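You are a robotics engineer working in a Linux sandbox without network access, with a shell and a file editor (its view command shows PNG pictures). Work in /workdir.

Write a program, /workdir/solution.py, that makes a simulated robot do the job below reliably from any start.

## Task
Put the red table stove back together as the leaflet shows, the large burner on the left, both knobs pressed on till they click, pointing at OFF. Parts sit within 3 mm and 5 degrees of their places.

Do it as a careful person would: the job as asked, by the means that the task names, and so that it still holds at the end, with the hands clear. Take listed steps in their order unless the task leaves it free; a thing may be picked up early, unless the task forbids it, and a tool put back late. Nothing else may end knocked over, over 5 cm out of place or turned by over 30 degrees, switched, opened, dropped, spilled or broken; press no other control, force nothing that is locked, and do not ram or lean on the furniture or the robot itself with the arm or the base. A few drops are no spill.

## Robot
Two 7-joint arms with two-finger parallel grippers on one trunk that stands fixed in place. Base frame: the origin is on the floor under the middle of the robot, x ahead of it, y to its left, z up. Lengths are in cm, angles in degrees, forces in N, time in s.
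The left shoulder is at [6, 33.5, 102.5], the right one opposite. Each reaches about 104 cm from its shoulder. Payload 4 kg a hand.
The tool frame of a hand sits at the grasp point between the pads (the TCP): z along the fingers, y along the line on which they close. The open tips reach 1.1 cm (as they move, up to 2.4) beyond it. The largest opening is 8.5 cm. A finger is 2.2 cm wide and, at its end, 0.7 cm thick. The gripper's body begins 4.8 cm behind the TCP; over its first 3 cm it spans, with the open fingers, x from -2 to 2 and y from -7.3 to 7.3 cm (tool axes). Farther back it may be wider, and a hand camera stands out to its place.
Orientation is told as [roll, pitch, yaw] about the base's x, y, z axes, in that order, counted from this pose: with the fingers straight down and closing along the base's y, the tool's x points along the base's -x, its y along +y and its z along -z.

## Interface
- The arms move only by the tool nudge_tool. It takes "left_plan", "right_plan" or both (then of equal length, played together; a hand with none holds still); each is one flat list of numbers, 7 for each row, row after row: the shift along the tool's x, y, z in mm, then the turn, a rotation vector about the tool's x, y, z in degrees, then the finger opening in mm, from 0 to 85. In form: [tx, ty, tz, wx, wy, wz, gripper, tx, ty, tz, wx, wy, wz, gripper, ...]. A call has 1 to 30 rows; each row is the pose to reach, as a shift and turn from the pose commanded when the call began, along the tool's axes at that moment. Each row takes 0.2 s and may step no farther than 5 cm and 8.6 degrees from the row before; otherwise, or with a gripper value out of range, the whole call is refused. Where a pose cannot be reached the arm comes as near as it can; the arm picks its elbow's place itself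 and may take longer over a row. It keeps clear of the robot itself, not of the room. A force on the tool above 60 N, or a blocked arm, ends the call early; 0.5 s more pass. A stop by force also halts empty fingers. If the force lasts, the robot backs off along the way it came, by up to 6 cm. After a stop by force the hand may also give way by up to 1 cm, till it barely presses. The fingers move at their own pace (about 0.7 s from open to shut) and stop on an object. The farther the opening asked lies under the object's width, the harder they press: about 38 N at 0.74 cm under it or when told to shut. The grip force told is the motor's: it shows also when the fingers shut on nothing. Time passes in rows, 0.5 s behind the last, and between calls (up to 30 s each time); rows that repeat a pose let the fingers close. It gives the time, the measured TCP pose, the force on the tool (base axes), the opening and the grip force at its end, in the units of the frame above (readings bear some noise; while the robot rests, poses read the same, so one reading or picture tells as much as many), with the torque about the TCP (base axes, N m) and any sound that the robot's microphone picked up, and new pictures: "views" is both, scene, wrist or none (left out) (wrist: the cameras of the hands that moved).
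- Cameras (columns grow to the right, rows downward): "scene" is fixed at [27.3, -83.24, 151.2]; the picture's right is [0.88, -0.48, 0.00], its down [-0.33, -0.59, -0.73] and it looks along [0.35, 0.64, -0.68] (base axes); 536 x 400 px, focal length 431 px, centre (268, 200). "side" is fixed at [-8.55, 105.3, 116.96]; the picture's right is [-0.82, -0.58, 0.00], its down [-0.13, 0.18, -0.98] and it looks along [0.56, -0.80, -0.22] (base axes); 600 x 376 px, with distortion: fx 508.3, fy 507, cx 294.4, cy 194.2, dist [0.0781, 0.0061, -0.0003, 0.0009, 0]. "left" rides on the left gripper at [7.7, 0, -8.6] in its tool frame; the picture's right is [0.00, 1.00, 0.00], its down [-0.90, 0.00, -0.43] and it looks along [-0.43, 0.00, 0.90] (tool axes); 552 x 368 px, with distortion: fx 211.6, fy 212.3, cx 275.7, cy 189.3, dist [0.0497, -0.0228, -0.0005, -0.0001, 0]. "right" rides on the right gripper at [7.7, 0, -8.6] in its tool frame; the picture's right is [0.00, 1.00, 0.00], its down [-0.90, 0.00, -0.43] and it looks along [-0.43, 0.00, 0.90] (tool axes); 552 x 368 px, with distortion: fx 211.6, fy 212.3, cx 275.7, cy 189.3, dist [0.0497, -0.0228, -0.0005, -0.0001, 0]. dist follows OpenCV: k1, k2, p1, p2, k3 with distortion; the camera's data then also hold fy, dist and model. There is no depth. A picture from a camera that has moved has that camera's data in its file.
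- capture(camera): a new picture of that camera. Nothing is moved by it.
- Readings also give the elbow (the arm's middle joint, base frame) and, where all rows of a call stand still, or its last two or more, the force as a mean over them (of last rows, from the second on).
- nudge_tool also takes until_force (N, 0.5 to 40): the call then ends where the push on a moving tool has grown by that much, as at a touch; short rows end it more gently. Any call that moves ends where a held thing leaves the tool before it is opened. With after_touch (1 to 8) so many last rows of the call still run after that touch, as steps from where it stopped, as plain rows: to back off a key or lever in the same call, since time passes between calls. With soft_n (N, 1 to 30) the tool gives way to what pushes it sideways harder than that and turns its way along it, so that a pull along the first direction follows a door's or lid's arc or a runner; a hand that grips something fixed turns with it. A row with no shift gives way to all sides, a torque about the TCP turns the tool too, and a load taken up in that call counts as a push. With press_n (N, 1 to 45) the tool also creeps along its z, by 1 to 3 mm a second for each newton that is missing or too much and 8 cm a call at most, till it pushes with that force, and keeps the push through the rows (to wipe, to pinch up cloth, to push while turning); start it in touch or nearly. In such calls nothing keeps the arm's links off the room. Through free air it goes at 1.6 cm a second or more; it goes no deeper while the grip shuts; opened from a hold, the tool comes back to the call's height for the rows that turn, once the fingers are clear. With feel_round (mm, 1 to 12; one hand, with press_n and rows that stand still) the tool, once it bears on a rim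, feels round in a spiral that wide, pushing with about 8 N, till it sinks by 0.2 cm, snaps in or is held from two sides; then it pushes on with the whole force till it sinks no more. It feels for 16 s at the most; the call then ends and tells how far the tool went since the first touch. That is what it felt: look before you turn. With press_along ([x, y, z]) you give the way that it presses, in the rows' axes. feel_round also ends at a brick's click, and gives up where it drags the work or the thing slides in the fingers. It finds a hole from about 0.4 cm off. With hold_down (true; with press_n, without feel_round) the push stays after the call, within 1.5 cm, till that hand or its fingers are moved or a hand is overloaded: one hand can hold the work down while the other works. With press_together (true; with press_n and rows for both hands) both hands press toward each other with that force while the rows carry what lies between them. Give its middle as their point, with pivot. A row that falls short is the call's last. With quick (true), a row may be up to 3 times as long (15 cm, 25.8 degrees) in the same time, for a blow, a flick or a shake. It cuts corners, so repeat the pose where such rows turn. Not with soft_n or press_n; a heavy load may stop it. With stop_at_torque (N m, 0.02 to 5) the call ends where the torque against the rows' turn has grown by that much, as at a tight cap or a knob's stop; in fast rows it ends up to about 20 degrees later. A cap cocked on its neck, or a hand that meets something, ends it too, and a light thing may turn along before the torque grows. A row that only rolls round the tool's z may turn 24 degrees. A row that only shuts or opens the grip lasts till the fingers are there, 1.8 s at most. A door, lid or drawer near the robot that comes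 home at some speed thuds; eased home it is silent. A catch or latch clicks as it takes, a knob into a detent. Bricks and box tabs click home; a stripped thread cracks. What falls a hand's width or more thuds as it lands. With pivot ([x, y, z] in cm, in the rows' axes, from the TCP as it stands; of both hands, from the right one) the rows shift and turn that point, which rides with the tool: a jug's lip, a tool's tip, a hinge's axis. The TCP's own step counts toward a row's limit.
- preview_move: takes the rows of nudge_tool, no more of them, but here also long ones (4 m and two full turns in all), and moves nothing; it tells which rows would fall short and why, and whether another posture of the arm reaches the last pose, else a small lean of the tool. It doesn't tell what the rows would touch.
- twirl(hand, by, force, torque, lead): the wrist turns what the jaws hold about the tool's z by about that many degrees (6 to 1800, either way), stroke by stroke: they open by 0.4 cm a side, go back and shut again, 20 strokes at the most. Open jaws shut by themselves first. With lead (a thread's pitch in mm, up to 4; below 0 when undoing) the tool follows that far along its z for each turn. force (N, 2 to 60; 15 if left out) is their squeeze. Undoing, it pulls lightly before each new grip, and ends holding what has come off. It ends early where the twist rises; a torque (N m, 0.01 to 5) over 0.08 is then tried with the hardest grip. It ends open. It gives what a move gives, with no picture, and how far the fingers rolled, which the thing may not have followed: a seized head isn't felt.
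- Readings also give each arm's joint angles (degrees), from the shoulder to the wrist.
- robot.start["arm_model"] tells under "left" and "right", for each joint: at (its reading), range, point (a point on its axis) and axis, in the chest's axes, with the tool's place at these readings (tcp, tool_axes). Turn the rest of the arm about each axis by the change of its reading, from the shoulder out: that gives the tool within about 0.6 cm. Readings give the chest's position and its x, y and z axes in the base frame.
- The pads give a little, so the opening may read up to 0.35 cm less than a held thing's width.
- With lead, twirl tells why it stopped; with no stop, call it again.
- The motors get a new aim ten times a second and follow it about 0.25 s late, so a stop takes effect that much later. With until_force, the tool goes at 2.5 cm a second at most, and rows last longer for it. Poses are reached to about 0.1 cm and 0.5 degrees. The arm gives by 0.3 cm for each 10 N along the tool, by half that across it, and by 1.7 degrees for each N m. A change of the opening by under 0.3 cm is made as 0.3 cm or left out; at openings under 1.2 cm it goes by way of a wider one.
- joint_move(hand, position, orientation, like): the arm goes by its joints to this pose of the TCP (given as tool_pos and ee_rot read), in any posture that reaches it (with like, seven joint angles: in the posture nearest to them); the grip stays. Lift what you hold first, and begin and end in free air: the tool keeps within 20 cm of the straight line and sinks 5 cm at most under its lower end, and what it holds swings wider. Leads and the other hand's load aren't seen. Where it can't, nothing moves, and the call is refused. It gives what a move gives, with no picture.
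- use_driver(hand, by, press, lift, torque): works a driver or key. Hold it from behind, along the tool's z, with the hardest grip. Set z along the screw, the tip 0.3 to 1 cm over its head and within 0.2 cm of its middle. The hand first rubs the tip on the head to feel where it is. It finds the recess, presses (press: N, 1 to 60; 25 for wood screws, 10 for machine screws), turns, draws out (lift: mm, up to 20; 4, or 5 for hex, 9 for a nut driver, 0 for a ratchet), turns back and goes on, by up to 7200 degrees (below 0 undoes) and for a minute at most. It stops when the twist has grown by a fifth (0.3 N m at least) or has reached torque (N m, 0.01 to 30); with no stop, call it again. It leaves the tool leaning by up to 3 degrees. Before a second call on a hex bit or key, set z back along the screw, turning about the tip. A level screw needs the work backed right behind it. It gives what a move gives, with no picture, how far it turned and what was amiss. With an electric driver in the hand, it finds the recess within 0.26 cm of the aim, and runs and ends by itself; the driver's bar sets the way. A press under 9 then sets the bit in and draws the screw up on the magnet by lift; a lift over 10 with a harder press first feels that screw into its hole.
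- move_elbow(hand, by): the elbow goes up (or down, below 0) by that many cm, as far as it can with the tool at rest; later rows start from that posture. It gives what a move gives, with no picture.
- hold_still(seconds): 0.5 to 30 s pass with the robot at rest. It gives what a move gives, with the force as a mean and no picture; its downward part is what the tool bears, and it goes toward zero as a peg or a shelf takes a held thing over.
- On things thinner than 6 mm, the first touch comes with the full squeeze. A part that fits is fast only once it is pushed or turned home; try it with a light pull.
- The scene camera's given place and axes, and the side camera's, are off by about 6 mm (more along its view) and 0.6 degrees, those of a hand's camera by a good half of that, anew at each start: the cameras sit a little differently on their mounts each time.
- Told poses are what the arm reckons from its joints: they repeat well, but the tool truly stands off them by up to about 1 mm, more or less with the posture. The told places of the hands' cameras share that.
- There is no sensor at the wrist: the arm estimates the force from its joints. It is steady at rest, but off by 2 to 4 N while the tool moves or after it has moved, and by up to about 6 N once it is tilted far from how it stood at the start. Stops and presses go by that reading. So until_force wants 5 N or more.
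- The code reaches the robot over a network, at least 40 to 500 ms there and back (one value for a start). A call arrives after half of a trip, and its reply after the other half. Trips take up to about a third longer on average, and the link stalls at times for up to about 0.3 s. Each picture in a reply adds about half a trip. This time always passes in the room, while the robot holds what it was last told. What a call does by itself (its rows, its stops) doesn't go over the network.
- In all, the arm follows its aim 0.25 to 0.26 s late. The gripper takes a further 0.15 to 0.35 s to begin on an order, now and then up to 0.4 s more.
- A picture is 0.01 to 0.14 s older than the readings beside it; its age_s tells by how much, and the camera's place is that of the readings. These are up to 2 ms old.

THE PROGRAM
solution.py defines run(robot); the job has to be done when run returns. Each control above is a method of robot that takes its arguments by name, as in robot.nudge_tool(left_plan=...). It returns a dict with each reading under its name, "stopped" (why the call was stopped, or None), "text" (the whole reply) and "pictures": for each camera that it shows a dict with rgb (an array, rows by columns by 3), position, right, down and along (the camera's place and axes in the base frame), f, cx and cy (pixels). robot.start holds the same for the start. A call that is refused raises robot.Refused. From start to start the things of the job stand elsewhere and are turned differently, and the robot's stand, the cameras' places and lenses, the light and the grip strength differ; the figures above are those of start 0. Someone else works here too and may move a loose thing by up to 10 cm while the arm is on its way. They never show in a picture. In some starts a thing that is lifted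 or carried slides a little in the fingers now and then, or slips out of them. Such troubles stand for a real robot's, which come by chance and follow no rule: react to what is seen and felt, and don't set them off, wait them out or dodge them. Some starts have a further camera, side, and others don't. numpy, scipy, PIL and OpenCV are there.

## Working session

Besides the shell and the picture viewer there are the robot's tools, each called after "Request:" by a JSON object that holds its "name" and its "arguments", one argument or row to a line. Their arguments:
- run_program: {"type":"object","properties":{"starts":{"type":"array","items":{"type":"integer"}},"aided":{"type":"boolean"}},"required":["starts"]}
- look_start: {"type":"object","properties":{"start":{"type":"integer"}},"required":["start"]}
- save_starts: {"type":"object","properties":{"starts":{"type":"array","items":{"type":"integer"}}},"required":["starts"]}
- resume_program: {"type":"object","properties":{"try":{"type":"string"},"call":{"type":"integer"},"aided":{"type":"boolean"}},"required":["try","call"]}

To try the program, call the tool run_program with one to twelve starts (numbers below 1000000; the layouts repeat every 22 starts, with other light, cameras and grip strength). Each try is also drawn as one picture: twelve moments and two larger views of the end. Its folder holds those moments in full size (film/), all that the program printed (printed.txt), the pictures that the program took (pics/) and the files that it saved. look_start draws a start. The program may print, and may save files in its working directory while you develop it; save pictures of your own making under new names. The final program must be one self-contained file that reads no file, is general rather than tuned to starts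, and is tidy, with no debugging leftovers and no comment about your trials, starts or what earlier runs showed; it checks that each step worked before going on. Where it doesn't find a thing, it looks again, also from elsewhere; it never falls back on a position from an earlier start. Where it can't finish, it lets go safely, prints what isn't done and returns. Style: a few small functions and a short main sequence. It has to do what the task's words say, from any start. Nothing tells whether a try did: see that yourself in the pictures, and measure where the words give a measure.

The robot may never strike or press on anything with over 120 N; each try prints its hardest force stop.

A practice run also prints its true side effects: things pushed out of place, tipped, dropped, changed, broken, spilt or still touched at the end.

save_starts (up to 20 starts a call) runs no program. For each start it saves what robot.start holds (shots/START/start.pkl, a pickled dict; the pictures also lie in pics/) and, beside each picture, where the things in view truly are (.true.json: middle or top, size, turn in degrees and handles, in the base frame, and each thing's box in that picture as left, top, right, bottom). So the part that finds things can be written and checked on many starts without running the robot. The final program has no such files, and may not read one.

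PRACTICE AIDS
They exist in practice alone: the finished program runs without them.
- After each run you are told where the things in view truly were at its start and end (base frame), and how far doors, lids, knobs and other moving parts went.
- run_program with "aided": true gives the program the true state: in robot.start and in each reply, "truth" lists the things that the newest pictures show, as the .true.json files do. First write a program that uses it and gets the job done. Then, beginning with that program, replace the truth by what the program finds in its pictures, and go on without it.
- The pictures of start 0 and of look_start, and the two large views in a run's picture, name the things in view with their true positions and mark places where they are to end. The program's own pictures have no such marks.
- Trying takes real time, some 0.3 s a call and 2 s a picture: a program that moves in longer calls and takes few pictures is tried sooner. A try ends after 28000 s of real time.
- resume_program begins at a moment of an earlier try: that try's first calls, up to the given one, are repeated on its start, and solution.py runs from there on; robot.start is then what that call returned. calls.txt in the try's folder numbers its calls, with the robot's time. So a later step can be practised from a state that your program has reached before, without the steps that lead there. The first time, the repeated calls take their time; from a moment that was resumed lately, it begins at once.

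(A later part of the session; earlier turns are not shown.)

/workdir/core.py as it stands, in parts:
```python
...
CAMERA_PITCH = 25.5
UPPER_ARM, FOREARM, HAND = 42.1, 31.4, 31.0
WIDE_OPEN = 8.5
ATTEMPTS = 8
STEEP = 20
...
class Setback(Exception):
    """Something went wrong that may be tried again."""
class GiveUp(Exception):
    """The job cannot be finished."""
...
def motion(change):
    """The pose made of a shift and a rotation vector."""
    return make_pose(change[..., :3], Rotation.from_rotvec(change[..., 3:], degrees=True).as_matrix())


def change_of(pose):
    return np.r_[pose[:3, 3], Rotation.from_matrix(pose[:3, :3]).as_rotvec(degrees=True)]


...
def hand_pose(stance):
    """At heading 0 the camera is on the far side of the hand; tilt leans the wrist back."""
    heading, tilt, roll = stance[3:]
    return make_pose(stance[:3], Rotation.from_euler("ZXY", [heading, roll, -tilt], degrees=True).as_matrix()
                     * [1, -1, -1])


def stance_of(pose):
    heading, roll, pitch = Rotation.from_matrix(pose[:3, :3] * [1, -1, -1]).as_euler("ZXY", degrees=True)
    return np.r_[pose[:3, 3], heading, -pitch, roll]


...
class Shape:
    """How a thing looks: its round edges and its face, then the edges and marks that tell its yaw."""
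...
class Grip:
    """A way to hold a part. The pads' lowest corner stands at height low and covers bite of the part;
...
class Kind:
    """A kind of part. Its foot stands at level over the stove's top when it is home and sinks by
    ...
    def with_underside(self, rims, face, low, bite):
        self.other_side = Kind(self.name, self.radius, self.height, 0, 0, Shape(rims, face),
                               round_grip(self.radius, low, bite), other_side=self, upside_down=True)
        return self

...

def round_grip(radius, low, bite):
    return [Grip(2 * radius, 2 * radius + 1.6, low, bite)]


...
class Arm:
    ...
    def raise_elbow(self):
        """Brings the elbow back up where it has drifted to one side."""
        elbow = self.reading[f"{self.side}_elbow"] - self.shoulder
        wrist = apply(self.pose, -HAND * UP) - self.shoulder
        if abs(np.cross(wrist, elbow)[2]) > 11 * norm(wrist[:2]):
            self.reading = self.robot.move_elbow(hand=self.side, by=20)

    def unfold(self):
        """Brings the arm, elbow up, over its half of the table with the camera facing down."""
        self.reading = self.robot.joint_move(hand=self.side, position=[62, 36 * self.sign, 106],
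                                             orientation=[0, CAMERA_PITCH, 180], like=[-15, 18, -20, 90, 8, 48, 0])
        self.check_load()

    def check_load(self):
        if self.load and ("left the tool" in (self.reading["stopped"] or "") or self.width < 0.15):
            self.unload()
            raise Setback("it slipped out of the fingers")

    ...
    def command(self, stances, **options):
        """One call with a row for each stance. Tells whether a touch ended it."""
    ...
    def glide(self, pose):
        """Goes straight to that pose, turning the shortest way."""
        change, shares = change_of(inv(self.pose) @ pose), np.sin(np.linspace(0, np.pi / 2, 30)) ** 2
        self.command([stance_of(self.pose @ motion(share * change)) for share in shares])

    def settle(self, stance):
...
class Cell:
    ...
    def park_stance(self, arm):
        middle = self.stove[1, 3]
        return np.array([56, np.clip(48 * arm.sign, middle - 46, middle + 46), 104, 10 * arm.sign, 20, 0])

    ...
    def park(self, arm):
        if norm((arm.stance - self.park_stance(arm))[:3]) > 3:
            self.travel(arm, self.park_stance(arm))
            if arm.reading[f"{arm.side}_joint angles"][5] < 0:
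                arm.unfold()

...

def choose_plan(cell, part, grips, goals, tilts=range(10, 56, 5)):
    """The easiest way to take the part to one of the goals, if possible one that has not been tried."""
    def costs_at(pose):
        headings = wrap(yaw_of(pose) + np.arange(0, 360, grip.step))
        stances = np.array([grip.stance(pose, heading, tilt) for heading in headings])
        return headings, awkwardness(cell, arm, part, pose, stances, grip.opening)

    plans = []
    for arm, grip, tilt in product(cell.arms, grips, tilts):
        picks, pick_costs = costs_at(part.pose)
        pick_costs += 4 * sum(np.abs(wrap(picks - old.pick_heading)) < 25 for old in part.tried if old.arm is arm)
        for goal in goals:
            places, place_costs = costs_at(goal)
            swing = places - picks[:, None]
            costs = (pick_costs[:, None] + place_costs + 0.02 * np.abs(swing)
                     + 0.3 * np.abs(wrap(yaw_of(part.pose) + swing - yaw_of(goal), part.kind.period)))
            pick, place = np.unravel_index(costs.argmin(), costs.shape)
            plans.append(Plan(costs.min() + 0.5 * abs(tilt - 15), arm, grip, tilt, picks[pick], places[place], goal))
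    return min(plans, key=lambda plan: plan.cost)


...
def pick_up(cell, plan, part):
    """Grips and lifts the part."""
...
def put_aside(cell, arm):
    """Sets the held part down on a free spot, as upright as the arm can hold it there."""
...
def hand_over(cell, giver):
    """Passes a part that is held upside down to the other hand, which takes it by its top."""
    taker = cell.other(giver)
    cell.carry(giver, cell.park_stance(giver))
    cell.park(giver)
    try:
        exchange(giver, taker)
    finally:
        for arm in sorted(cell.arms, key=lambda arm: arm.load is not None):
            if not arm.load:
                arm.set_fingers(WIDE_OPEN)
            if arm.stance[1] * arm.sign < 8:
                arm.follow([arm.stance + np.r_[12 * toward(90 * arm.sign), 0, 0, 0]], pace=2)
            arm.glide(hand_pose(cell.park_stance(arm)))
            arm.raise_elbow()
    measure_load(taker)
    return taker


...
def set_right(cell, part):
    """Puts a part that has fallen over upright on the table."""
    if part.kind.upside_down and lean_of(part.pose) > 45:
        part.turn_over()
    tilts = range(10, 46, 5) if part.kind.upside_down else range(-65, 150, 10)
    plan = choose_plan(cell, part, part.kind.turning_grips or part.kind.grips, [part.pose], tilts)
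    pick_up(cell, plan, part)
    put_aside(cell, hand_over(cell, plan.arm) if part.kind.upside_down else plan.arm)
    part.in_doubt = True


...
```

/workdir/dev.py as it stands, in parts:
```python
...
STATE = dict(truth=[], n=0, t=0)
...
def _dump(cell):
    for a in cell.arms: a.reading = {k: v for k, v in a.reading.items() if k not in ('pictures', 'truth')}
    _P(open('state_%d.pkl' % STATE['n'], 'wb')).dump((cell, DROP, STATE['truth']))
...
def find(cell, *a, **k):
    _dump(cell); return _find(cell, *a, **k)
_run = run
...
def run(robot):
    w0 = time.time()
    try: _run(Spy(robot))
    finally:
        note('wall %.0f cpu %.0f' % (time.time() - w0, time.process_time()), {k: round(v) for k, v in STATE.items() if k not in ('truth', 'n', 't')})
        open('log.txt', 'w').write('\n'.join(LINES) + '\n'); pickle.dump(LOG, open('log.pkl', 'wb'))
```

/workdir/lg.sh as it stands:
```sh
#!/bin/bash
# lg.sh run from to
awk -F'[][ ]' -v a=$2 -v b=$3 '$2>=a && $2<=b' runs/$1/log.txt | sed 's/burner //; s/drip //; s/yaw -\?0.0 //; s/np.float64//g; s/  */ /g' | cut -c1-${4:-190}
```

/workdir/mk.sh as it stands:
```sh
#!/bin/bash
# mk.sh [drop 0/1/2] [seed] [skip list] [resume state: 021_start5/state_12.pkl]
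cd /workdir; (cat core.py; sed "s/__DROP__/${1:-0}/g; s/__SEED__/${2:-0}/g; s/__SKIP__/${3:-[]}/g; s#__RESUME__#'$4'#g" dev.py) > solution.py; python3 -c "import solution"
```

Request:
{"name": "run_program", "arguments": {
  "starts": [303,305,306,307],
  "aided": true
}}

```text
start 303: the program ran to its end; ended at 1522 s after 596 calls; force stops 0; side effects: none; picture: runs/022_start303/film.png
truly, at the start (base frame, cm): large drip ring middle [61.0, 38.8, 74.6], turned -155.0 degrees; large burner cup middle [54.7, 22.5, 75.4], turned -29.0 degrees; large burner crown middle [53.9, -17.5, 74.8], turned -91.0 degrees; large burner cap middle [58.0, 2.8, 74.6], turned 86.0 degrees; large pan support middle [90.7, 27.3, 76.7], turned -114.0 degrees; stove knob bezel middle [70.4, 20.1, 74.4], turned -92.0 degrees; small drip ring middle [60.6, -42.9, 74.6], turned -92.0 degrees; small burner cup middle [58.1, -55.9, 75.4], turned 83.0 degrees; small burner crown middle [55.7, 11.9, 74.8], turned -124.0 degrees; small burner cap middle [52.3, -8.4, 74.6], turned -96.0 degrees; small pan support middle [77.4, -44.5, 76.7], turned 167.0 degrees; stove knob bezel middle [72.4, -32.4, 74.4], turned 151.0 degrees; black stove knob middle [77.4, 28.0, 75.2], turned -167.0 degrees; black stove knob middle [56.9, -28.5, 75.2], turned 99.0 degrees; red table stove middle [74.0, -5.0, 77.9], turned -90.0 degrees
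truly, at the end (base frame, cm): large drip ring middle [61.0, 38.8, 74.6], turned -155.0 degrees; large burner cup middle [76.8, 5.5, 81.6], turned -68.0 degrees; large burner crown middle [76.8, 5.5, 83.1], turned 172.0 degrees; large burner cap middle [76.7, 5.5, 84.0], turned 110.0 degrees; large pan support middle [90.7, 27.3, 76.7], turned -114.0 degrees; stove knob bezel middle [65.6, -0.9, 80.4], turned -160.0 degrees; small drip ring middle [62.6, -41.3, 74.6], turned -104.0 degrees; small burner cup middle [58.1, -55.9, 75.4], turned 83.0 degrees; small burner crown middle [55.7, 11.9, 74.8], turned -124.0 degrees; small burner cap middle [52.3, -8.4, 74.6], turned -96.0 degrees; small pan support middle [77.3, -44.5, 76.7], turned 168.0 degrees; stove knob bezel middle [65.7, -9.1, 80.4], turned -74.0 degrees; black stove knob middle [75.1, 19.9, 75.7], turned -117.0 degrees; black stove knob middle [57.4, -25.2, 75.2], turned 8.0 degrees
[89] large burner cup: it has fallen over; setting it right
[147] large burner crown: it has fallen over; setting it right
[220] large burner cap: it has fallen over; setting it right
[244] large burner cap: the fingers did not get it; looking again
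[299] left bezel: it has fallen over; setting it right
[414] left knob: it has fallen over; setting it right
[418] left knob: stopped in row 4 (left hand): the arm was blocked (hand on something outside); the commanded pose is now the measured one; looking again
[426] left knob: it has fallen over; setting it right
[429] left knob: the fingers met something; looking again
[437] left knob: it has fallen over; setting it right
[442] left knob: the fingers met something; looking again
[450] left knob: it has fallen over; setting it right
[456] left knob: the fingers met something; looking again
[465] left knob: it has fallen over; setting it right
[466] left knob: the hand does not get there; looking again
[477] left knob: it has fallen over; setting it right
[478] left knob: the hand does not get there; looking again
[490] left knob: it has fallen over; setting it right
[492] left knob: the fingers met something; looking again
[494] GAVE UP the left knob could not be put on
[500] right knob: it has fallen over; setting it right
[505] right knob: the fingers met something; looking again
[513] right knob: it has fallen over; setting it right
[515] right knob: the fingers met something; looking again
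[523] right knob: it has fallen over; setting it right
[526] right knob: the fingers met something; looking again
[534] right knob: it has fallen over; setting it right
[537] right knob: the fingers met something; looking again
[546] right knob: it has fallen over; setting it right
[547] right knob: the hand does not get there; looking again
[558] right knob: it has fallen over; setting it right
[562] right knob: the fingers met something; looking again
[571] right knob: it has fallen over; setting it right
[575] right knob: the fingers met something; looking again
[584] right knob: it has fallen over; setting it right
[586] right knob: the fingers met something; looking again
[590] GAVE UP the right knob could not be put on
[596] Not done: large drip ring, small drip ring, small burner cup, small burner crown, small burner cap, large pan support, small pan support, left knob, right knob

start 305: the program ran to its end; ended at 3107 s after 1122 calls; force stops 0; side effects: none; picture: runs/022_start305/film.png
truly, at the start (base frame, cm): large drip ring middle [63.9, 35.3, 74.6], turned 123.0 degrees; large burner cup middle [70.1, 19.2, 75.4], turned 139.0 degrees; large burner crown middle [57.5, -18.3, 74.8], turned -12.0 degrees; large burner cap middle [55.6, -9.7, 74.6], turned 96.0 degrees; large pan support middle [83.1, 19.7, 76.7], turned -162.0 degrees; stove knob bezel middle [82.4, 33.1, 74.4], turned 152.0 degrees; small drip ring middle [63.6, -57.7, 74.6], turned 97.0 degrees; small burner cup middle [53.2, -40.2, 75.4], turned -21.0 degrees; small burner crown middle [57.2, 7.3, 74.8], turned -82.0 degrees; small burner cap middle [55.3, -28.6, 74.6], turned -177.0 degrees; small pan support middle [81.4, -45.2, 76.7], turned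 -48.0 degrees; stove knob bezel middle [66.0, -40.0, 74.4], turned 128.0 degrees; black stove knob middle [58.0, 16.1, 75.2], turned 122.0 degrees; black stove knob middle [65.6, -47.3, 75.2], turned 80.0 degrees; red table stove middle [74.0, -10.0, 77.9], turned -90.0 degrees
truly, at the end (base frame, cm): large drip ring middle [63.9, 35.3, 74.6], turned 123.0 degrees; large burner cup middle [55.4, -1.1, 75.4], turned 90.0 degrees; large burner crown middle [77.4, -1.2, 82.2], turned 37.0 degrees; large burner cap middle [76.6, 0.4, 83.7], turned -83.0 degrees; large pan support middle [83.1, 19.7, 76.7], turned -162.0 degrees; stove knob bezel middle [65.6, -6.0, 80.4], turned 117.0 degrees; small drip ring middle [63.8, -57.9, 74.6], turned 97.0 degrees; small burner cup middle [53.2, -40.2, 75.4], turned -21.0 degrees; small burner crown middle [57.2, 7.3, 74.8], turned -82.0 degrees; small burner cap middle [55.3, -28.6, 74.6], turned -177.0 degrees; small pan support middle [81.4, -45.2, 76.7], turned -48.0 degrees; stove knob bezel middle [65.6, -14.1, 80.4], turned -140.0 degrees; black stove knob middle [65.7, -6.0, 82.1], turned -90.0 degrees; black stove knob middle [53.4, -47.2, 75.2], turned 110.0 degrees
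[91] large burner cup: it was not found; looking again
[121] large burner cup: it was not found; looking again
[151] large burner cup: it was not found; looking again
[181] large burner cup: it was not found; looking again
[211] large burner cup: it was not found; looking again
[241] large burner cup: it was not found; looking again
[271] large burner cup: it has fallen over; setting it right
[281] GAVE UP the large burner cup could not be put on
[305] large burner crown: it has fallen over; setting it right
[368] large burner crown: it does not sit right; looking again
[400] large burner crown: it does not sit right; looking again
[435] large burner crown: it does not sit right; looking again
[467] large burner crown: it does not sit right; looking again
[502] large burner crown: it does not sit right; looking again
[536] large burner crown: it does not sit right; looking again
[538] GAVE UP the large burner crown could not be put on
[559] large burner cap: it has fallen over; setting it right
[583] large burner cap: the fingers did not get it; looking again
[595] large burner cap: it has fallen over; setting it right
[611] large burner cap: it has fallen over; setting it right
[672] large burner cap: it does not sit right; looking again
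[726] left bezel: it has fallen over; setting it right
[801] right bezel: it has fallen over; setting it right
[950] right knob: it was not found; looking again
[980] right knob: it was not found; looking again
[1010] right knob: it has fallen over; setting it right
[1013] right knob: the fingers met something; looking again
[1046] right knob: it was not found; looking again
[1076] right knob: it was not found; looking again
[1082] right knob: it has fallen over; setting it right
[1121] right knob: it was not found; looking again
[1121] GAVE UP the right knob could not be put on
[1122] Not done: large drip ring, small drip ring, large burner cup, small burner cup, large burner crown, small burner crown, small burner cap, large pan support, small pan support, right knob

start 306: the program ran to its end; ended at 2083 s after 684 calls; force stops 0; side effects: none; picture: runs/022_start306/film.png
truly, at the start (base frame, cm): large drip ring middle [59.7, 33.2, 74.6], turned -92.0 degrees; large burner cup middle [55.1, 18.0, 75.4], turned -5.0 degrees; large burner crown middle [56.9, -17.3, 74.8], turned -73.0 degrees; large burner cap middle [55.1, -1.4, 74.6], turned 161.0 degrees; large pan support middle [81.0, 30.2, 76.7], turned 104.0 degrees; stove knob bezel middle [64.4, 20.4, 74.4], turned -59.0 degrees; small drip ring middle [56.5, -47.7, 74.6], turned -59.0 degrees; small burner cup middle [51.9, -26.8, 75.4], turned -19.0 degrees; small burner crown middle [56.0, 8.4, 74.8], turned 99.0 degrees; small burner cap middle [53.4, -9.4, 74.6], turned -103.0 degrees; small pan support middle [82.1, -34.7, 76.7], turned 73.0 degrees; stove knob bezel middle [59.4, -31.1, 74.4], turned 23.0 degrees; black stove knob middle [75.4, 41.9, 75.2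], turned 96.0 degrees; black stove knob middle [68.8, -51.4, 75.2], turned -149.0 degrees; red table stove middle [74.0, -5.0, 77.9], turned -90.0 degrees
truly, at the end (base frame, cm): large drip ring middle [59.7, 33.2, 74.6], turned -92.0 degrees; large burner cup middle [76.9, 5.6, 81.6], turned -30.0 degrees; large burner crown middle [76.9, 5.6, 83.1], turned 63.0 degrees; large burner cap middle [76.8, 5.7, 84.0], turned -116.0 degrees; large pan support middle [81.0, 30.2, 76.7], turned 104.0 degrees; stove knob bezel middle [65.7, -0.9, 80.4], turned -104.0 degrees; small drip ring middle [56.5, -47.7, 74.6], turned -59.0 degrees; small burner cup middle [51.9, -26.8, 75.4], turned -19.0 degrees; small burner crown middle [56.0, 8.4, 74.8], turned 99.0 degrees; small burner cap middle [53.4, -9.4, 74.6], turned -103.0 degrees; small pan support middle [82.1, -34.7, 76.7], turned 73.0 degrees; stove knob bezel middle [65.6, -9.0, 80.4], turned -65.0 degrees; black stove knob middle [75.5, 19.8, 75.2], turned -100.0 degrees; black stove knob middle [68.8, -51.4, 75.2], turned -149.0 degrees
[88] large burner cup: it was not found; looking again
[118] large burner cup: it has fallen over; setting it right
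[177] large burner crown: it has fallen over; setting it right
[253] large burner cap: it has fallen over; setting it right
[334] left bezel: it has fallen over; setting it right
[408] right bezel: it has fallen over; setting it right
[482] left knob: it has fallen over; setting it right
[488] left knob: the fingers met something; looking again
[497] left knob: it has fallen over; setting it right
[499] left knob: the fingers met something; looking again
[510] left knob: it has fallen over; setting it right
[515] left knob: the fingers met something; looking again
[524] left knob: it has fallen over; setting it right
[527] left knob: the fingers met something; looking again
[536] left knob: it has fallen over; setting it right
[540] left knob: stopped in row 5 (left hand): the held thing left the tool; the commanded pose is now the measured one; looking again
[551] left knob: it has fallen over; setting it right
[558] left knob: the fingers met something; looking again
[567] left knob: it has fallen over; setting it right
[569] left knob: the fingers met something; looking again
[573] GAVE UP the left knob could not be put on
[580] right knob: it has fallen over; setting it right
[584] right knob: the fingers met something; looking again
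[593] right knob: it has fallen over; setting it right
[597] right knob: the fingers met something; looking again
[608] right knob: it has fallen over; setting it right
[611] right knob: the fingers met something; looking again
[622] right knob: it has fallen over; setting it right
[627] right knob: the fingers met something; looking again
[635] right knob: it has fallen over; setting it right
[637] right knob: the fingers met something; looking again
[645] right knob: it has fallen over; setting it right
[648] right knob: the fingers met something; looking again
[656] right knob: it has fallen over; setting it right
[659] right knob: the fingers met something; looking again
[668] right knob: it has fallen over; setting it right
[674] right knob: the fingers met something; looking again
[678] GAVE UP the right knob could not be put on
[684] Not done: large drip ring, small drip ring, small burner cup, small burner crown, small burner cap, large pan support, small pan support, left knob, right knob

start 307: the program ran to its end; ended at 293 s after 105 calls; force stops 0; side effects: none; picture: runs/022_start307/film.png
truly, at the start (base frame, cm): large drip ring middle [57.9, 44.7, 74.6], turned 80.0 degrees; large burner cup middle [54.7, 17.1, 75.4], turned 140.0 degrees; large burner crown middle [51.8, -20.0, 74.8], turned 53.0 degrees; large burner cap middle [53.9, 0.2, 74.6], turned -93.0 degrees; large pan support middle [80.4, 27.3, 76.7], turned -110.0 degrees; stove knob bezel middle [64.7, 25.0, 74.4], turned -161.0 degrees; small drip ring middle [66.8, -55.9, 74.6], turned -32.0 degrees; small burner cup middle [61.7, -35.4, 75.4], turned -109.0 degrees; small burner crown middle [56.1, 7.4, 74.8], turned 7.0 degrees; small burner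 cap middle [56.2, -7.6, 74.6], turned -90.0 degrees; small pan support middle [78.0, -36.6, 76.7], turned 165.0 degrees; stove knob bezel middle [88.7, -48.7, 74.4], turned 24.0 degrees; black stove knob middle [56.0, 27.0, 75.2], turned 49.0 degrees; black stove knob middle [56.4, -42.8, 75.2], turned 133.0 degrees; red table stove middle [74.0, -5.0, 77.9], turned -90.0 degrees
truly, at the end (base frame, cm): large drip ring middle [57.9, 44.7, 74.6], turned 80.0 degrees; large burner cup middle [55.3, 15.8, 75.4], turned 118.0 degrees; large burner crown middle [51.8, -20.0, 74.8], turned 53.0 degrees; large burner cap middle [53.9, 0.2, 74.6], turned -93.0 degrees; large pan support middle [80.4, 27.3, 76.7], turned -110.0 degrees; stove knob bezel middle [64.7, 25.0, 74.4], turned -161.0 degrees; small drip ring middle [66.8, -55.9, 74.6], turned -32.0 degrees; small burner cup middle [61.7, -35.4, 75.4], turned -109.0 degrees; small burner crown middle [56.1, 7.4, 74.8], turned 7.0 degrees; small burner cap middle [56.2, -7.6, 74.6], turned -90.0 degrees; small pan support middle [78.0, -36.6, 76.7], turned 165.0 degrees; stove knob bezel middle [88.7, -48.7, 74.4], turned 24.0 degrees; black stove knob middle [56.0, 27.0, 75.2], turned 49.0 degrees; black stove knob middle [56.4, -42.8, 75.2], turned 133.0 degrees
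[64] large burner cup: it has fallen over; setting it right
[81] large burner cup: it has fallen over; setting it right
[91] Stopping: it found no way there; nothing moved
[104] Not done: large drip ring, small drip ring, large burner cup, small burner cup, large burner crown, small burner crown, large burner cap, small burner cap, large pan support, small pan support, left bezel, right bezel, left knob, right knob
```

```bash
cd /workdir; tail -qn1 runs/022*/log.txt; ./lg.sh 022_start307 50 105 170 | grep -v "is_home\|aim\|ELBOW"; echo; ./lg.sh 022_start303 56 262 150 | grep -v "is_home\|aim\|ELBOW\|PLAN"
```

```text
[596 1522s] wall 3561 cpu 473 {'joint_move': 28, 'capture': 304, 'nudge_tool': 2720, 'move_elbow': 9}
[1122 3106s] wall 6929 cpu 1027 {'joint_move': 29, 'capture': 810, 'nudge_tool': 5017, 'move_elbow': 25}
[684 2082s] wall 4620 cpu 594 {'joint_move': 30, 'capture': 435, 'nudge_tool': 3497, 'move_elbow': 41}
[104 293s] wall 706 cpu 83 {'joint_move': 47, 'capture': 72, 'nudge_tool': 481, 'move_elbow': 14}
[53 124s] fit in_hand large cup v24 sc 0.61 sh 0.93 col 0.9 mv [ 0.07 0.02 -0.02] err [ 0. -0.16 -0.06] lean 0.1/0 
[55 130s] DROP large cup [61.91 13.82 81.12]
[55 130s] >>> large cup: test drop; looking again
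[64 145s] search 27s large cup U err [ 0.13 0.26 -0.48] lean 81.2/87 [60.73 13.36 76.22]
[64 145s] >>> large cup: it has fallen over; setting it right
[64 145s] PLAN large cup cost 219 left tilt 105 h -2->-2 roll 0 2.5s
[69 183s] fit in_hand large cup v28 sc 0.02 sh 0.34 col 0.0 mv [0.01 0.12 0.06] err [ 0.13 0.12 -0.47] lean 100.0/87 NONE
[69 183s] fit in_hand large cup v28 sc 0.13 sh 1.00 col 0.0 mv [-0.33 -0.08 0.97] err [-0.37 -0.05 -0. ] lean 119.5/87 
[72 196s] text {'until_force': 7} ['stopped in row 6 (left hand): the force on the tool changed by as much as was asked; the comman']
[72 196s] follow set_down {'until_force': 7} off [ 0.91 0.94 1.57 0.17 -0.13 -0.05] F [-0.6, 1.7, 0.4] w 5.37
[81 210s] search 21s large cup U err [ 0.08 -0.03 0.01] lean 0.0/180 [56.78 19.87 75.41]
[81 210s] >>> large cup: it has fallen over; setting it right
[81 210s] PLAN large cup cost 6 left tilt 15 h -45->-45 roll 0 0.9s
[83 235s] fit measure_part large cup^ v32 sc 0.65 sh 1.00 col 0.9 mv [0. 0.05 0. ] err [0.08 0.03 0.01] lean 0.0/180 
[88 243s] fit in_hand large cup^ v33 sc 0.34 sh 0.90 col 0.8 mv [ 0.05 -0. -0.06] err [ 0.04 0.08 -0.05] lean 1.6/180 
[91 253s] >>> Stopping: it found no way there; nothing moved
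[103 291s] swing left [ 62 36 106] [-16. 18. -17. 88. 6. 49. -2.]
[104 293s] >>> Not done: large ring, small drip ring, large cup, small burner cup, large burner crown, small burner crown, large burner cap, small burner cap, large pan s
[104 293s] wall 706 cpu 83 {'joint_move': 47, 'capture': 72, 'nudge_tool': 481, 'move_elbow': 14}

[57 126s] DROP large cup [78.9 15.89 81.09]
[57 126s] >>> large cup: test drop; looking again
[65 135s] search 25s large cup DOUBT err [ 0.3 -1.51 5.79] lean 0.0/87 [78.9 15.89 82.49]
[82 185s] survey 10.2s ((22.0), (-25.0), (16.5)) 14 [('large cup', [78.9, 15.9, 81.1], 'err [ 0.3 -1.51 5.79] lean 0.0/87')]
[89 203s] search 25s large cup D err [0.19 0.02 0.27] lean 85.2/87 [78.79 17.42 76.97]
[89 203s] >>> large cup: it has fallen over; setting it right
[94 242s] fit in_hand large cup v39 sc 0.19 sh 0.89 col 0.1 mv [ 0.16 -0.01 -0.21] err [0.05 0.01 0.11] lean 85.6/87 
[97 255s] text {'until_force': 7} ['stopped in row 18 (left hand): the force on the tool changed by as much as was asked; the comma']
[97 255s] follow set_down {'until_force': 7} off [ 0.22 0.27 0.39 -0.03 -0.26 0.04] F [-2.1, -1.2, 1.4] w 5.29
[105 266s] search 20s large cup D err [ 0.09 -0.03 0.01] lean 0.0/0 [55.59 28.17 75.41]
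[109 294s] fit measure_part large cup v44 sc 0.82 sh 1.00 col 1.0 mv [-0.02 -0.03 0. ] err [ 0.06 -0.06 0.01] lean 0.0/0 
[115 303s] fit in_hand large cup v45 sc 0.66 sh 0.95 col 0.9 mv [-0.01 -0.01 -0.02] err [ 0.07 -0.01 0.04] lean 0.1/0 
[117 310s] fit in_hand large cup v46 sc 0.55 sh 0.87 col 0.9 mv [-0.05 0.02 0. ] err [0.04 0.03 0.07] lean 0.2/2 
[119 312s] fit in_hand large cup v47 sc 0.55 sh 0.87 col 0.9 mv [ 0. 0.03 -0.01] err [0.09 0.02 0.05] lean 0.2/2 
[121 314s] fit in_hand large cup v48 sc 0.57 sh 0.85 col 0.9 mv [-0.05 0. 0. ] err [ 0.02 -0.05 0.08] lean 0.2/2 
[129 327s] fit measure_part large crown v51 sc 0.63 sh 1.00 col 1.0 mv [0.14 0.1 0. ] err [ 0.08 -0.01 0.06] lean 0.0/0 
[136 338s] fit in_hand large crown v52 sc 0.54 sh 0.81 col 1.0 mv [-0.04 0.04 0.03] err [ 0. 0.07 -0.01] lean 0.7/0 
[138 343s] DROP large crown [ 61. -16.17 81.1 ]
[138 343s] >>> large crown: test drop; looking again
[147 358s] search 23s large crown U err [-0.12 -0.13 0.06] lean 0.0/180 [ 55.38 -16.33 74.86]
[147 358s] >>> large crown: it has fallen over; setting it right
[149 383s] fit measure_part large crown^ v56 sc 0.64 sh 1.00 col 1.0 mv [ 0. -0.04 0. ] err [-0.12 -0.17 0.06] lean 0.0/180 
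[156 394s] fit in_hand large crown^ v57 sc 0.44 sh 0.95 col 1.0 mv [ 0.05 -0.06 0.01] err [-0.06 -0.12 0.05] lean 0.2/180 
[159 410s] glide left [55.9 12.6 99.8] [-51. 100. -86. 98. -6. 38. 69.] [31.3, 65.99, 95.9]
[160 416s] glide right [ 55.9 -14.4 100.1] [-46. 59. -52. 105. -58. 47. 14.] [30.19, -59.52, 124.5]
[164 427s] exchanged 5.67 [3.2, -2.2, -1.2] [-0.1, 0.8, -0.2]
[167 438s] glide right [ 56.1 -47.9 103.9] [-38. 19. -27. 91. 8. 53. 1.] [16.1, -41.7, 142.4]
[169 447s] glide left [ 56.1 40.8 103.9] [-36. 18. -36. 94. 16. 53. -14.] [15.79, 40.81, 142.59]
[170 447s] fit in_hand large crown v58 sc 0.54 sh 0.89 col 1.0 mv [-0.07 0.09 0.05] err [0. 0.06 0.02] lean 8.2/9 
[172 457s] text {'until_force': 7} ['stopped in row 8 (left hand): the force on the tool changed by as much as was asked; the comman']
[172 457s] follow set_down {'until_force': 7} off [ 0.07 -0.05 0.31 -0.16 0.06 0.14] F [-0.1, -0.3, 0.0] w 5.67
[180 466s] search 21s large crown D err [ 0.04 -0.02 0.06] lean 0.0/0 [55.54 21.78 74.86]
[184 494s] fit measure_part large crown v63 sc 0.76 sh 1.00 col 1.0 mv [ 0.02 -0.03 0. ] err [ 0.06 -0.05 0.06] lean 0.0/0 
[189 502s] fit in_hand large crown v64 sc 0.63 sh 0.90 col 1.0 mv [-0.06 -0.02 0.02] err [0.02 0.04 0.05] lean 0.3/0 
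[191 509s] fit in_hand large crown v65 sc 0.52 sh 0.94 col 1.0 mv [-0.05 -0.02 0.02] err [ 0.02 -0.05 0.06] lean 1.0/0 
[194 512s] fit in_hand large crown v66 sc 0.56 sh 0.97 col 1.0 mv [-0.07 -0.03 0.02] err [ 0.03 -0.01 0.09] lean 0.9/2 
[197 516s] fit in_hand large crown v67 sc 0.53 sh 0.89 col 1.0 mv [-0.09 -0.01 0.03] err [ 0.02 0.04 -0.01] lean 0.4/0 
[205 528s] fit measure_part large cap v70 sc 0.77 sh 1.00 col 1.0 mv [0.04 0.11 0. ] err [ 0.01 -0.01 0.01] lean 0.0/0 
[210 536s] fit in_hand large cap v71 sc 0.62 sh 1.00 col 1.0 mv [-0.07 0.06 -0.01] err [-0.06 0.02 0. ] lean 0.2/0 
[212 542s] DROP large cap [61.01 3.82 81.05]
[212 542s] >>> large cap: test drop; looking again
[220 552s] search 21s large cap U err [ 0.05 -0.02 0.01] lean 0.0/180 [60.25 3.78 74.61]
[220 552s] >>> large cap: it has fallen over; setting it right
[223 581s] fit measure_part large cap^ v75 sc 0.64 sh 1.00 col 1.0 mv [-0.14 -0.16 0. ] err [-0.09 -0.18 0.01] lean 0.0/180 
[228 590s] fit in_hand large cap^ v76 sc 0.24 sh 0.50 col 0.8 mv [-0.04 0.01 0.14] err [-0.07 -0.16 0.15] lean 7.5/167 NONE
[228 590s] fit in_hand large cap^ v76 sc 0.29 sh 0.60 col 0.8 mv [0.06 0.01 0.24] err [ 0.07 -0.17 0.25] lean 10.4/167 NONE
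[232 612s] glide left [56. 13.1 99.8] [-51. 93. -78. 97. -22. 42. 82.] [31.69, 66.3, 100.81]
[233 618s] glide right [ 56. -14.3 99.9] [-53. 72. -72. 105. -31. 33. -7.] [29.19, -65.48, 115.9]
[242 644s] glide left [ 56.1 40.9 103.9] [-30. 16. -27. 94. 11. 51. -10.] [15.58, 39.32, 142.9]
[244 653s] glide right [ 56. -48. 104.] [-52. 23. -48. 90. 21. 55. -10.] [15.3, -46.21, 141.31]
[244 653s] >>> large cap: the fingers did not get it; looking again
[246 663s] follow carry {} off [ 0.59 0.11 0.76 -0.26 1. -0.19] F [3.3, -0.7, 12.2] w 5.29
[247 666s] text {'until_force': 7} ['stopped in row 8 (right hand): the force on the tool changed by as much as was asked; the comma']
[247 666s] follow set_down {'until_force': 7} off [-0.14 0.05 0.61 0.45 -0.2 0.19] F [0.1, -0.6, 0.7] w 5.29
[257 678s] search 18s large cap D err [-0.07 -0.16 0.01] lean 0.0/0 [ 55.13 -17.06 74.61]
[262 706s] fit measure_part large cap v81 sc 0.75 sh 1.00 col 1.0 mv [0.16 0.15 0. ] err [ 0.09 -0.01 0.01] lean 0.0/0 
```

```bash
cd /workdir && ./lg.sh 022_start305 55 282 150 | grep -v "is_home\|aim\|ELBOW\|survey\|>>>"; echo;  ./lg.sh 022_start305 548 640 150 | grep -v "is_home\|aim\|ELBOW\|survey"; echo; ./lg.sh 022_start306 55 135 150 | grep -v "is_home\|aim\|ELBOW\|survey"; grep -h "search" runs/022_start30[356]/log.txt | grep -v "knob\|cup" | awk '{$1="";$2="";print}' | sed 's/burner //; s/yaw -\?0.0 //; s/  */ /g' | cut -c1-100 | tail -28
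```

```text
[57 139s] fit in_hand large cup v24 sc 0.61 sh 0.95 col 0.9 mv [ 0.01 0.05 -0.08] err [-0.03 -0. -0.04] lean 0.9/0 
[59 146s] DROP large cup [70.93 11.45 81.07]
[67 157s] search 25s large cup DOUBT err [-0.27 -0.74 5.97] lean 0.4/68 [70.93 11.46 82.47]
[91 234s] search 25s large cup DOUBT err [-0.27 -0.74 5.97] lean 0.4/68 [70.93 11.46 82.47]
[97 266s] search 22s large cup DOUBT err [-0.27 -0.74 5.97] lean 0.4/68 [70.93 11.46 82.47]
[121 338s] search 24s large cup DOUBT err [-0.27 -0.74 5.97] lean 0.4/68 [70.93 11.46 82.47]
[127 368s] search 24s large cup DOUBT err [-0.27 -0.74 5.97] lean 0.4/68 [70.93 11.46 82.47]
[151 444s] search 26s large cup DOUBT err [-0.27 -0.74 5.97] lean 0.4/68 [70.93 11.46 82.47]
[157 478s] search 23s large cup DOUBT err [-0.27 -0.74 5.97] lean 0.4/68 [70.93 11.46 82.47]
[181 557s] search 31s large cup DOUBT err [-0.27 -0.74 5.97] lean 0.4/68 [70.93 11.46 82.47]
[187 594s] search 27s large cup DOUBT err [-0.27 -0.74 5.97] lean 0.4/68 [70.93 11.46 82.47]
[211 674s] search 13s large cup DOUBT err [-0.27 -0.74 5.97] lean 0.4/68 [70.93 11.46 82.47]
[217 694s] search 16s large cup DOUBT err [-0.27 -0.74 5.97] lean 0.4/68 [70.93 11.46 82.47]
[241 760s] search 20s large cup DOUBT err [-0.27 -0.74 5.97] lean 0.4/68 [70.93 11.46 82.47]
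[247 786s] search 16s large cup DOUBT err [-0.27 -0.74 5.97] lean 0.4/68 [70.93 11.46 82.47]
[271 853s] search 22s large cup D err [ 0.03 0.04 -0.21] lean 68.1/68 [71.23 12.24 76.29]
[271 853s] PLAN large cup cost 61 left tilt 45 h 74->74 roll 0 1.7s
[276 888s] fit in_hand large cup v123 sc 0.16 sh 0.83 col 0.1 mv [-0.03 -0.15 0.21] err [-0.01 -0.09 -0.03] lean 69.0/68 
[281 909s] PLAN large crown cost 0 right tilt 15 h 15->15 roll 0 1.2s

[548 1545s] DROP large cap [60.33 -9.14 81.86]
[548 1545s] >>> large cap: test drop; looking again
[559 1566s] search 19s large cap U err [ 0.09 -0.23 0.02] lean 0.0/180 [60.09 -8.83 74.62]
[559 1566s] >>> large cap: it has fallen over; setting it right
[559 1566s] PLAN large cap cost 535 left tilt 10 h -14->-14 roll 0 0.9s
[562 1593s] fit measure_part large cap^ v210 sc 0.55 sh 1.00 col 0.9 mv [-0.1 0.25 0. ] err [-0.01 0.02 0.02] lean 0.0/180 
[567 1603s] fit in_hand large cap^ v211 sc 0.29 sh 0.72 col 0.8 mv [-0.07 0. 0.05] err [-0.13 0.06 0.03] lean 2.7/170 
[571 1624s] glide right [ 55.9 -13.2 99.8] [-51. 106. -94. 97. 10. 39. 54.] [30.51, -65.4, 91.4]
[572 1631s] glide left [ 55.8 14.2 100.1] [-18. 47. -4. 105. -81. 83. 26.] [35.0, 42.68, 131.39]
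[581 1658s] glide right [ 55.9 -48. 104.1] [-52. 23. -49. 90. 22. 55. -11.] [15.2, -46.2, 141.41]
[583 1668s] glide left [ 55.9 35.7 104. ] [12. 14. 18. 96. -3. 51. -5.] [15.9, 31.4, 143.31]
[583 1668s] >>> large cap: the fingers did not get it; looking again
[584 1675s] follow carry {} off [ 0.66 0.4 1.24 -0.04 1.22 0.78] F [1.2, 6.7, 21.5] w 5.27
[585 1677s] text {'until_force': 7} ['stopped in row 6 (left hand): the force on the tool changed by as much as was asked; the comman']
[585 1677s] follow set_down {'until_force': 7} off [0.25 0.19 1.45 0.17 0.82 0.39] F [0.1, 0.9, -0.5] w 5.27
[595 1691s] search 18s large cap U err [-0.23 0.19 -0.22] lean 91.3/90 [55.47 23.19 76.38]
[595 1691s] >>> large cap: it has fallen over; setting it right
[595 1691s] PLAN large cap cost 31 left tilt 65 h -9->-9 roll 0 1.6s
[601 1722s] fit in_hand large cap v215 sc 0.73 sh 1.00 col 1.0 mv [-0.3 0.06 0.23] err [-0.54 0.19 -0.03] lean 91.7/90 
[611 1746s] search 15s large cap U err [0.1 0.08 0.02] lean 0.0/180 [55.5 22.68 74.62]
[611 1746s] >>> large cap: it has fallen over; setting it right
[611 1746s] PLAN large cap cost 8 left tilt 15 h -45->-15 roll 0 0.5s
[613 1764s] fit measure_part large cap^ v219 sc 0.59 sh 1.00 col 0.8 mv [-0.03 0.03 0. ] err [0.07 0.11 0.02] lean 0.0/180 
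[618 1773s] fit in_hand large cap^ v220 sc 0.45 sh 0.92 col 0.9 mv [-0.03 -0.03 -0.07] err [-0.04 0.07 -0.03] lean 1.3/180 
[621 1788s] glide right [ 55.8 -13.1 99.8] [-51. 106. -94. 97. 9. 39. 56.] [30.5, -65.39, 91.51]
[622 1795s] glide left [56.1 14.5 99.9] [ -9. 46. 8. 105. -86. 90. 27.] [36.02, 38.39, 131.49]
[626 1807s] exchanged 5.27 [1.3, -0.5, -2.7] [0.4, -0.6, 0.6]
[629 1818s] glide left [ 55.9 35.7 104.1] [25. 14. 34. 97. -9. 51. 1.] [16.02, 29.0, 143.19]
[631 1828s] glide right [ 56.1 -48. 103.9] [-53. 24. -49. 91. 22. 55. -10.] [15.29, -46.41, 141.3]
[632 1828s] fit in_hand large cap v221 sc 0.76 sh 1.00 col 0.9 mv [-0.06 -0.13 -0.07] err [-0.02 -0.19 -0.05] lean 11.2/10 

[56 148s] DROP large cup [72.8 16.23 80.97]
[56 148s] >>> large cup: test drop; looking again
[64 160s] search 26s large cup DOUBT err [ 0.3 -0.88 5.77] lean 0.2/75 [72.8 16.22 82.37]
[88 241s] search 28s large cup DOUBT err [ 0.3 -0.88 5.77] lean 0.2/75 [72.8 16.22 82.37]
[88 241s] >>> large cup: it was not found; looking again
[94 277s] search 27s large cup DOUBT err [ 0.3 -0.88 5.77] lean 0.2/75 [72.8 16.22 82.37]
[118 359s] search 21s large cup D err [ 0. 0. -0.06] lean 75.1/75 [72.5 17.1 76.54]
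[118 359s] >>> large cup: it has fallen over; setting it right
[118 359s] PLAN large cup cost 59 left tilt 55 h 76->76 roll 0 2.0s
[124 396s] fit in_hand large cup v53 sc 0.16 sh 0.87 col 0.0 mv [ 0.01 -0.03 0.12] err [ 0.12 -0.04 0.03] lean 74.8/75 
[135 426s] search 21s large cup D err [ 0. -0.02 -0. ] lean 0.0/0 [55.4 18.98 75.4 ]
[135 426s] PLAN large cup cost 1 left tilt 15 h -15->-15 roll 0 0.9s
 search 18s large cap D err [-0.07 -0.16 0.01] lean 0.0/0 [ 55.13 -17.06 74.61]
 search 13s bezel U err [0.05 0.01 0.01] lean 0.0/180 [71.15 21.01 74.41]
 search 13s bezel D err [-0.16 -0.19 0.01] lean 0.0/0 [ 55.34 -17.09 74.41]
 search 18s bezel D err [-0.17 -0.1 0.01] lean 0.0/0 [ 73.03 -37.3 74.41]
 search 16s large crown U err [ 0.1 -0.2 0.07] lean 0.0/180 [ 55.8 -19.1 74.87]
 search 15s large crown D err [-0.05 -0.21 0.07] lean 0.0/0 [ 55.55 -49.21 74.87]
 search 21s large crown D err [-0.01 0.01 -0.12] lean 3.4/0 [76.69 0.51 82.08]
 search 16s large crown D err [-0. 0.04 -0.07] lean 2.1/0 [77. 0.24 82.13]
 search 16s large crown D err [ 0.04 0.09 -0.13] lean 1.8/0 [76.84 0.59 82.07]
 search 22s large crown D err [ 0.04 0.07 -0.13] lean 3.9/0 [76.94 0.07 82.07]
 search 20s large crown D err [ 0.06 0.11 -0.07] lean 1.1/0 [77.06 0.71 82.13]
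 search 19s large cap U err [ 0.09 -0.23 0.02] lean 0.0/180 [60.09 -8.83 74.62]
 search 18s large cap U err [-0.23 0.19 -0.22] lean 91.3/90 [55.47 23.19 76.38]
 search 15s large cap U err [0.1 0.08 0.02] lean 0.0/180 [55.5 22.68 74.62]
 search 15s large cap D err [ 0.02 -0.23 0.02] lean 0.0/0 [ 55.52 -49.23 74.62]
 search 16s large cap D err [ 0.02 0.04 -0.16] lean 2.6/0 [76.62 0.54 82.94]
 search 21s bezel U err [0.02 0.02 0.02] lean 0.0/180 [73.22 19.32 74.42]
 search 23s bezel D err [ 0.01 -0.2 0.02] lean 0.0/0 [ 55.51 -49.2 74.42]
 search 15s bezel U err [-0.01 -0.15 0.02] lean 0.0/180 [ 66.69 -38.15 74.42]
 search 18s bezel D err [-0.07 0.13 0.02] lean 0.0/0 [55.53 22.93 74.42]
 search 32s large crown U err [-0.11 -0.01 0.05] lean 0.0/180 [ 56.59 -18.11 74.85]
 search 16s large crown D err [-0.1 -0.01 0.05] lean 0.0/0 [ 64.4 -38.01 74.85]
 search 19s large cap U err [-0.11 -0.07 -0. ] lean 0.0/180 [55.59 -1.57 74.6 ]
 search 13s large cap D err [-0.12 0.02 -0. ] lean 0.0/0 [ 64.28 -37.98 74.6 ]
 search 16s bezel U err [ 0.07 -0.01 -0. ] lean 0.0/180 [64.77 22.49 74.4 ]
 search 23s bezel D err [-0.11 0.05 -0. ] lean 0.0/0 [ 64.39 -38.05 74.4 ]
 search 16s bezel U err [-0.1 0.01 -0. ] lean 0.0/180 [ 56.5 -24.29 74.4 ]
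 search 19s bezel D err [ 0.02 -0.07 -0. ] lean 0.0/0 [55.42 19.03 74.4 ]
```

```bash
cd /workdir && python3 - <<'EOF'
s=open('core.py').read()
def rep(a,b,n=1):
    global s
    assert s.count(a)==n,(a,s.count(a)); s=s.replace(a,b)
rep('''        self.reading = self.robot.joint_move(hand=self.side, position=[62, 36 * self.sign, 106],
                                             orientation=[0, CAMERA_PITCH, 180], like=[-15, 18, -20, 90, 8, 48, 0])
        self.check_load()
''','''        for x, y, z in ((62, 36, 106), (62, 36, 99), (68, 30, 104), (58, 28, 112), (66, 40, 96)):
            with suppress(self.robot.Refused):
                self.reading = self.robot.joint_move(hand=self.side, position=[x, y * self.sign, z],
                                                     orientation=[0, CAMERA_PITCH, 180], like=ELBOW_UP)
                return self.check_load()
        raise Setback("the arm found no way to unfold")
''')
rep('''WIDE_OPEN = 8.5
''','''ELBOW_UP = [-15, 18, -20, 90, 8, 48, 0]
WIDE_OPEN = 8.5
''')
rep('''        change, shares = change_of(inv(self.pose) @ pose), np.sin(np.linspace(0, np.pi / 2, 30)) ** 2
        self.command([stance_of(self.pose @ motion(share * change)) for share in shares])
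''','''        for legs_left in (4, 3, 2, 1):
            change = change_of(inv(self.pose) @ pose) / legs_left
            self.command([stance_of(self.pose @ motion(share * change)) for share in np.linspace(0, 1, 8)])
            self.raise_elbow()
''')
rep('''            arm.glide(hand_pose(cell.park_stance(arm)))
            arm.raise_elbow()
''','''            arm.glide(hand_pose(cell.park_stance(arm)))
''')
rep('''def choose_plan(cell, part, grips, goals, tilts=range(10, 56, 5)):''','''def choose_plan(cell, part, grips, goals, tilts=range(10, 56, 5), best_tilt=15):''')
rep("0.5 * abs(tilt - 15)","0.5 * abs(tilt - best_tilt)")
rep('''    tilts = range(10, 46, 5) if part.kind.upside_down else range(-65, 150, 10)
    plan = choose_plan(cell, part, part.kind.turning_grips or part.kind.grips, [part.pose], tilts)
    pick_up(cell, plan, part)
    put_aside(cell, hand_over(cell, plan.arm) if part.kind.upside_down else plan.arm)
    part.in_doubt = True
''','''    tilts = range(0, 46, 5) if part.kind.upside_down else range(-65, 150, 10)
    plan = choose_plan(cell, part, part.kind.turning_grips or part.kind.grips, [part.pose], tilts, best_tilt=5)
    pick_up(cell, plan, part)
    put_aside(cell, hand_over(cell, plan.arm) if part.kind.upside_down else plan.arm)
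    part.in_doubt = True
    cell.park(plan.arm)
''')
rep('''def round_grip(radius, low, bite):
    return [Grip(2 * radius, 2 * radius + 1.6, low, bite)]''','''def round_grip(radius, low, bite, **details):
    return [Grip(2 * radius, 2 * radius + 1.6, low, bite, **details)]''')
rep('''        self.other_side = Kind(self.name, self.radius, self.height, 0, 0, Shape(rims, face),
                               round_grip(self.radius, low, bite), other_side=self, upside_down=True)
''','''        grips = round_grip(self.radius, low, bite, play=(0.15, 0.15, 0.15, 1, 6, 0))
        self.other_side = Kind(self.name, self.radius, self.height, 0, 0, Shape(rims, face), grips,
                               other_side=self, upside_down=True)
''')
open('core.py','w').write(s)
d=open('dev.py').read()
d=d.replace("    _dump(cell); return","    if STATE['n'] > STATE.setdefault('n0', STATE['n']) + __CAP__: raise Setback('dev cap') if 0 else GiveUp('dev cap')\n    _dump(cell); return").replace("Setback('dev cap') if 0 else ","")
d=d.replace("not in ('truth', 'n', 't')","not in ('truth', 'n', 't', 'n0')")
open('dev.py','w').write(d)
m=open('mk.sh').read().replace("s/__SEED__","s/__CAP__/${CAP:-620}/g; s/__SEED__"); open('mk.sh','w').write(m)
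EOF
./mk.sh 0; cp core.py core_v023.py
```

```text
(no output)
```

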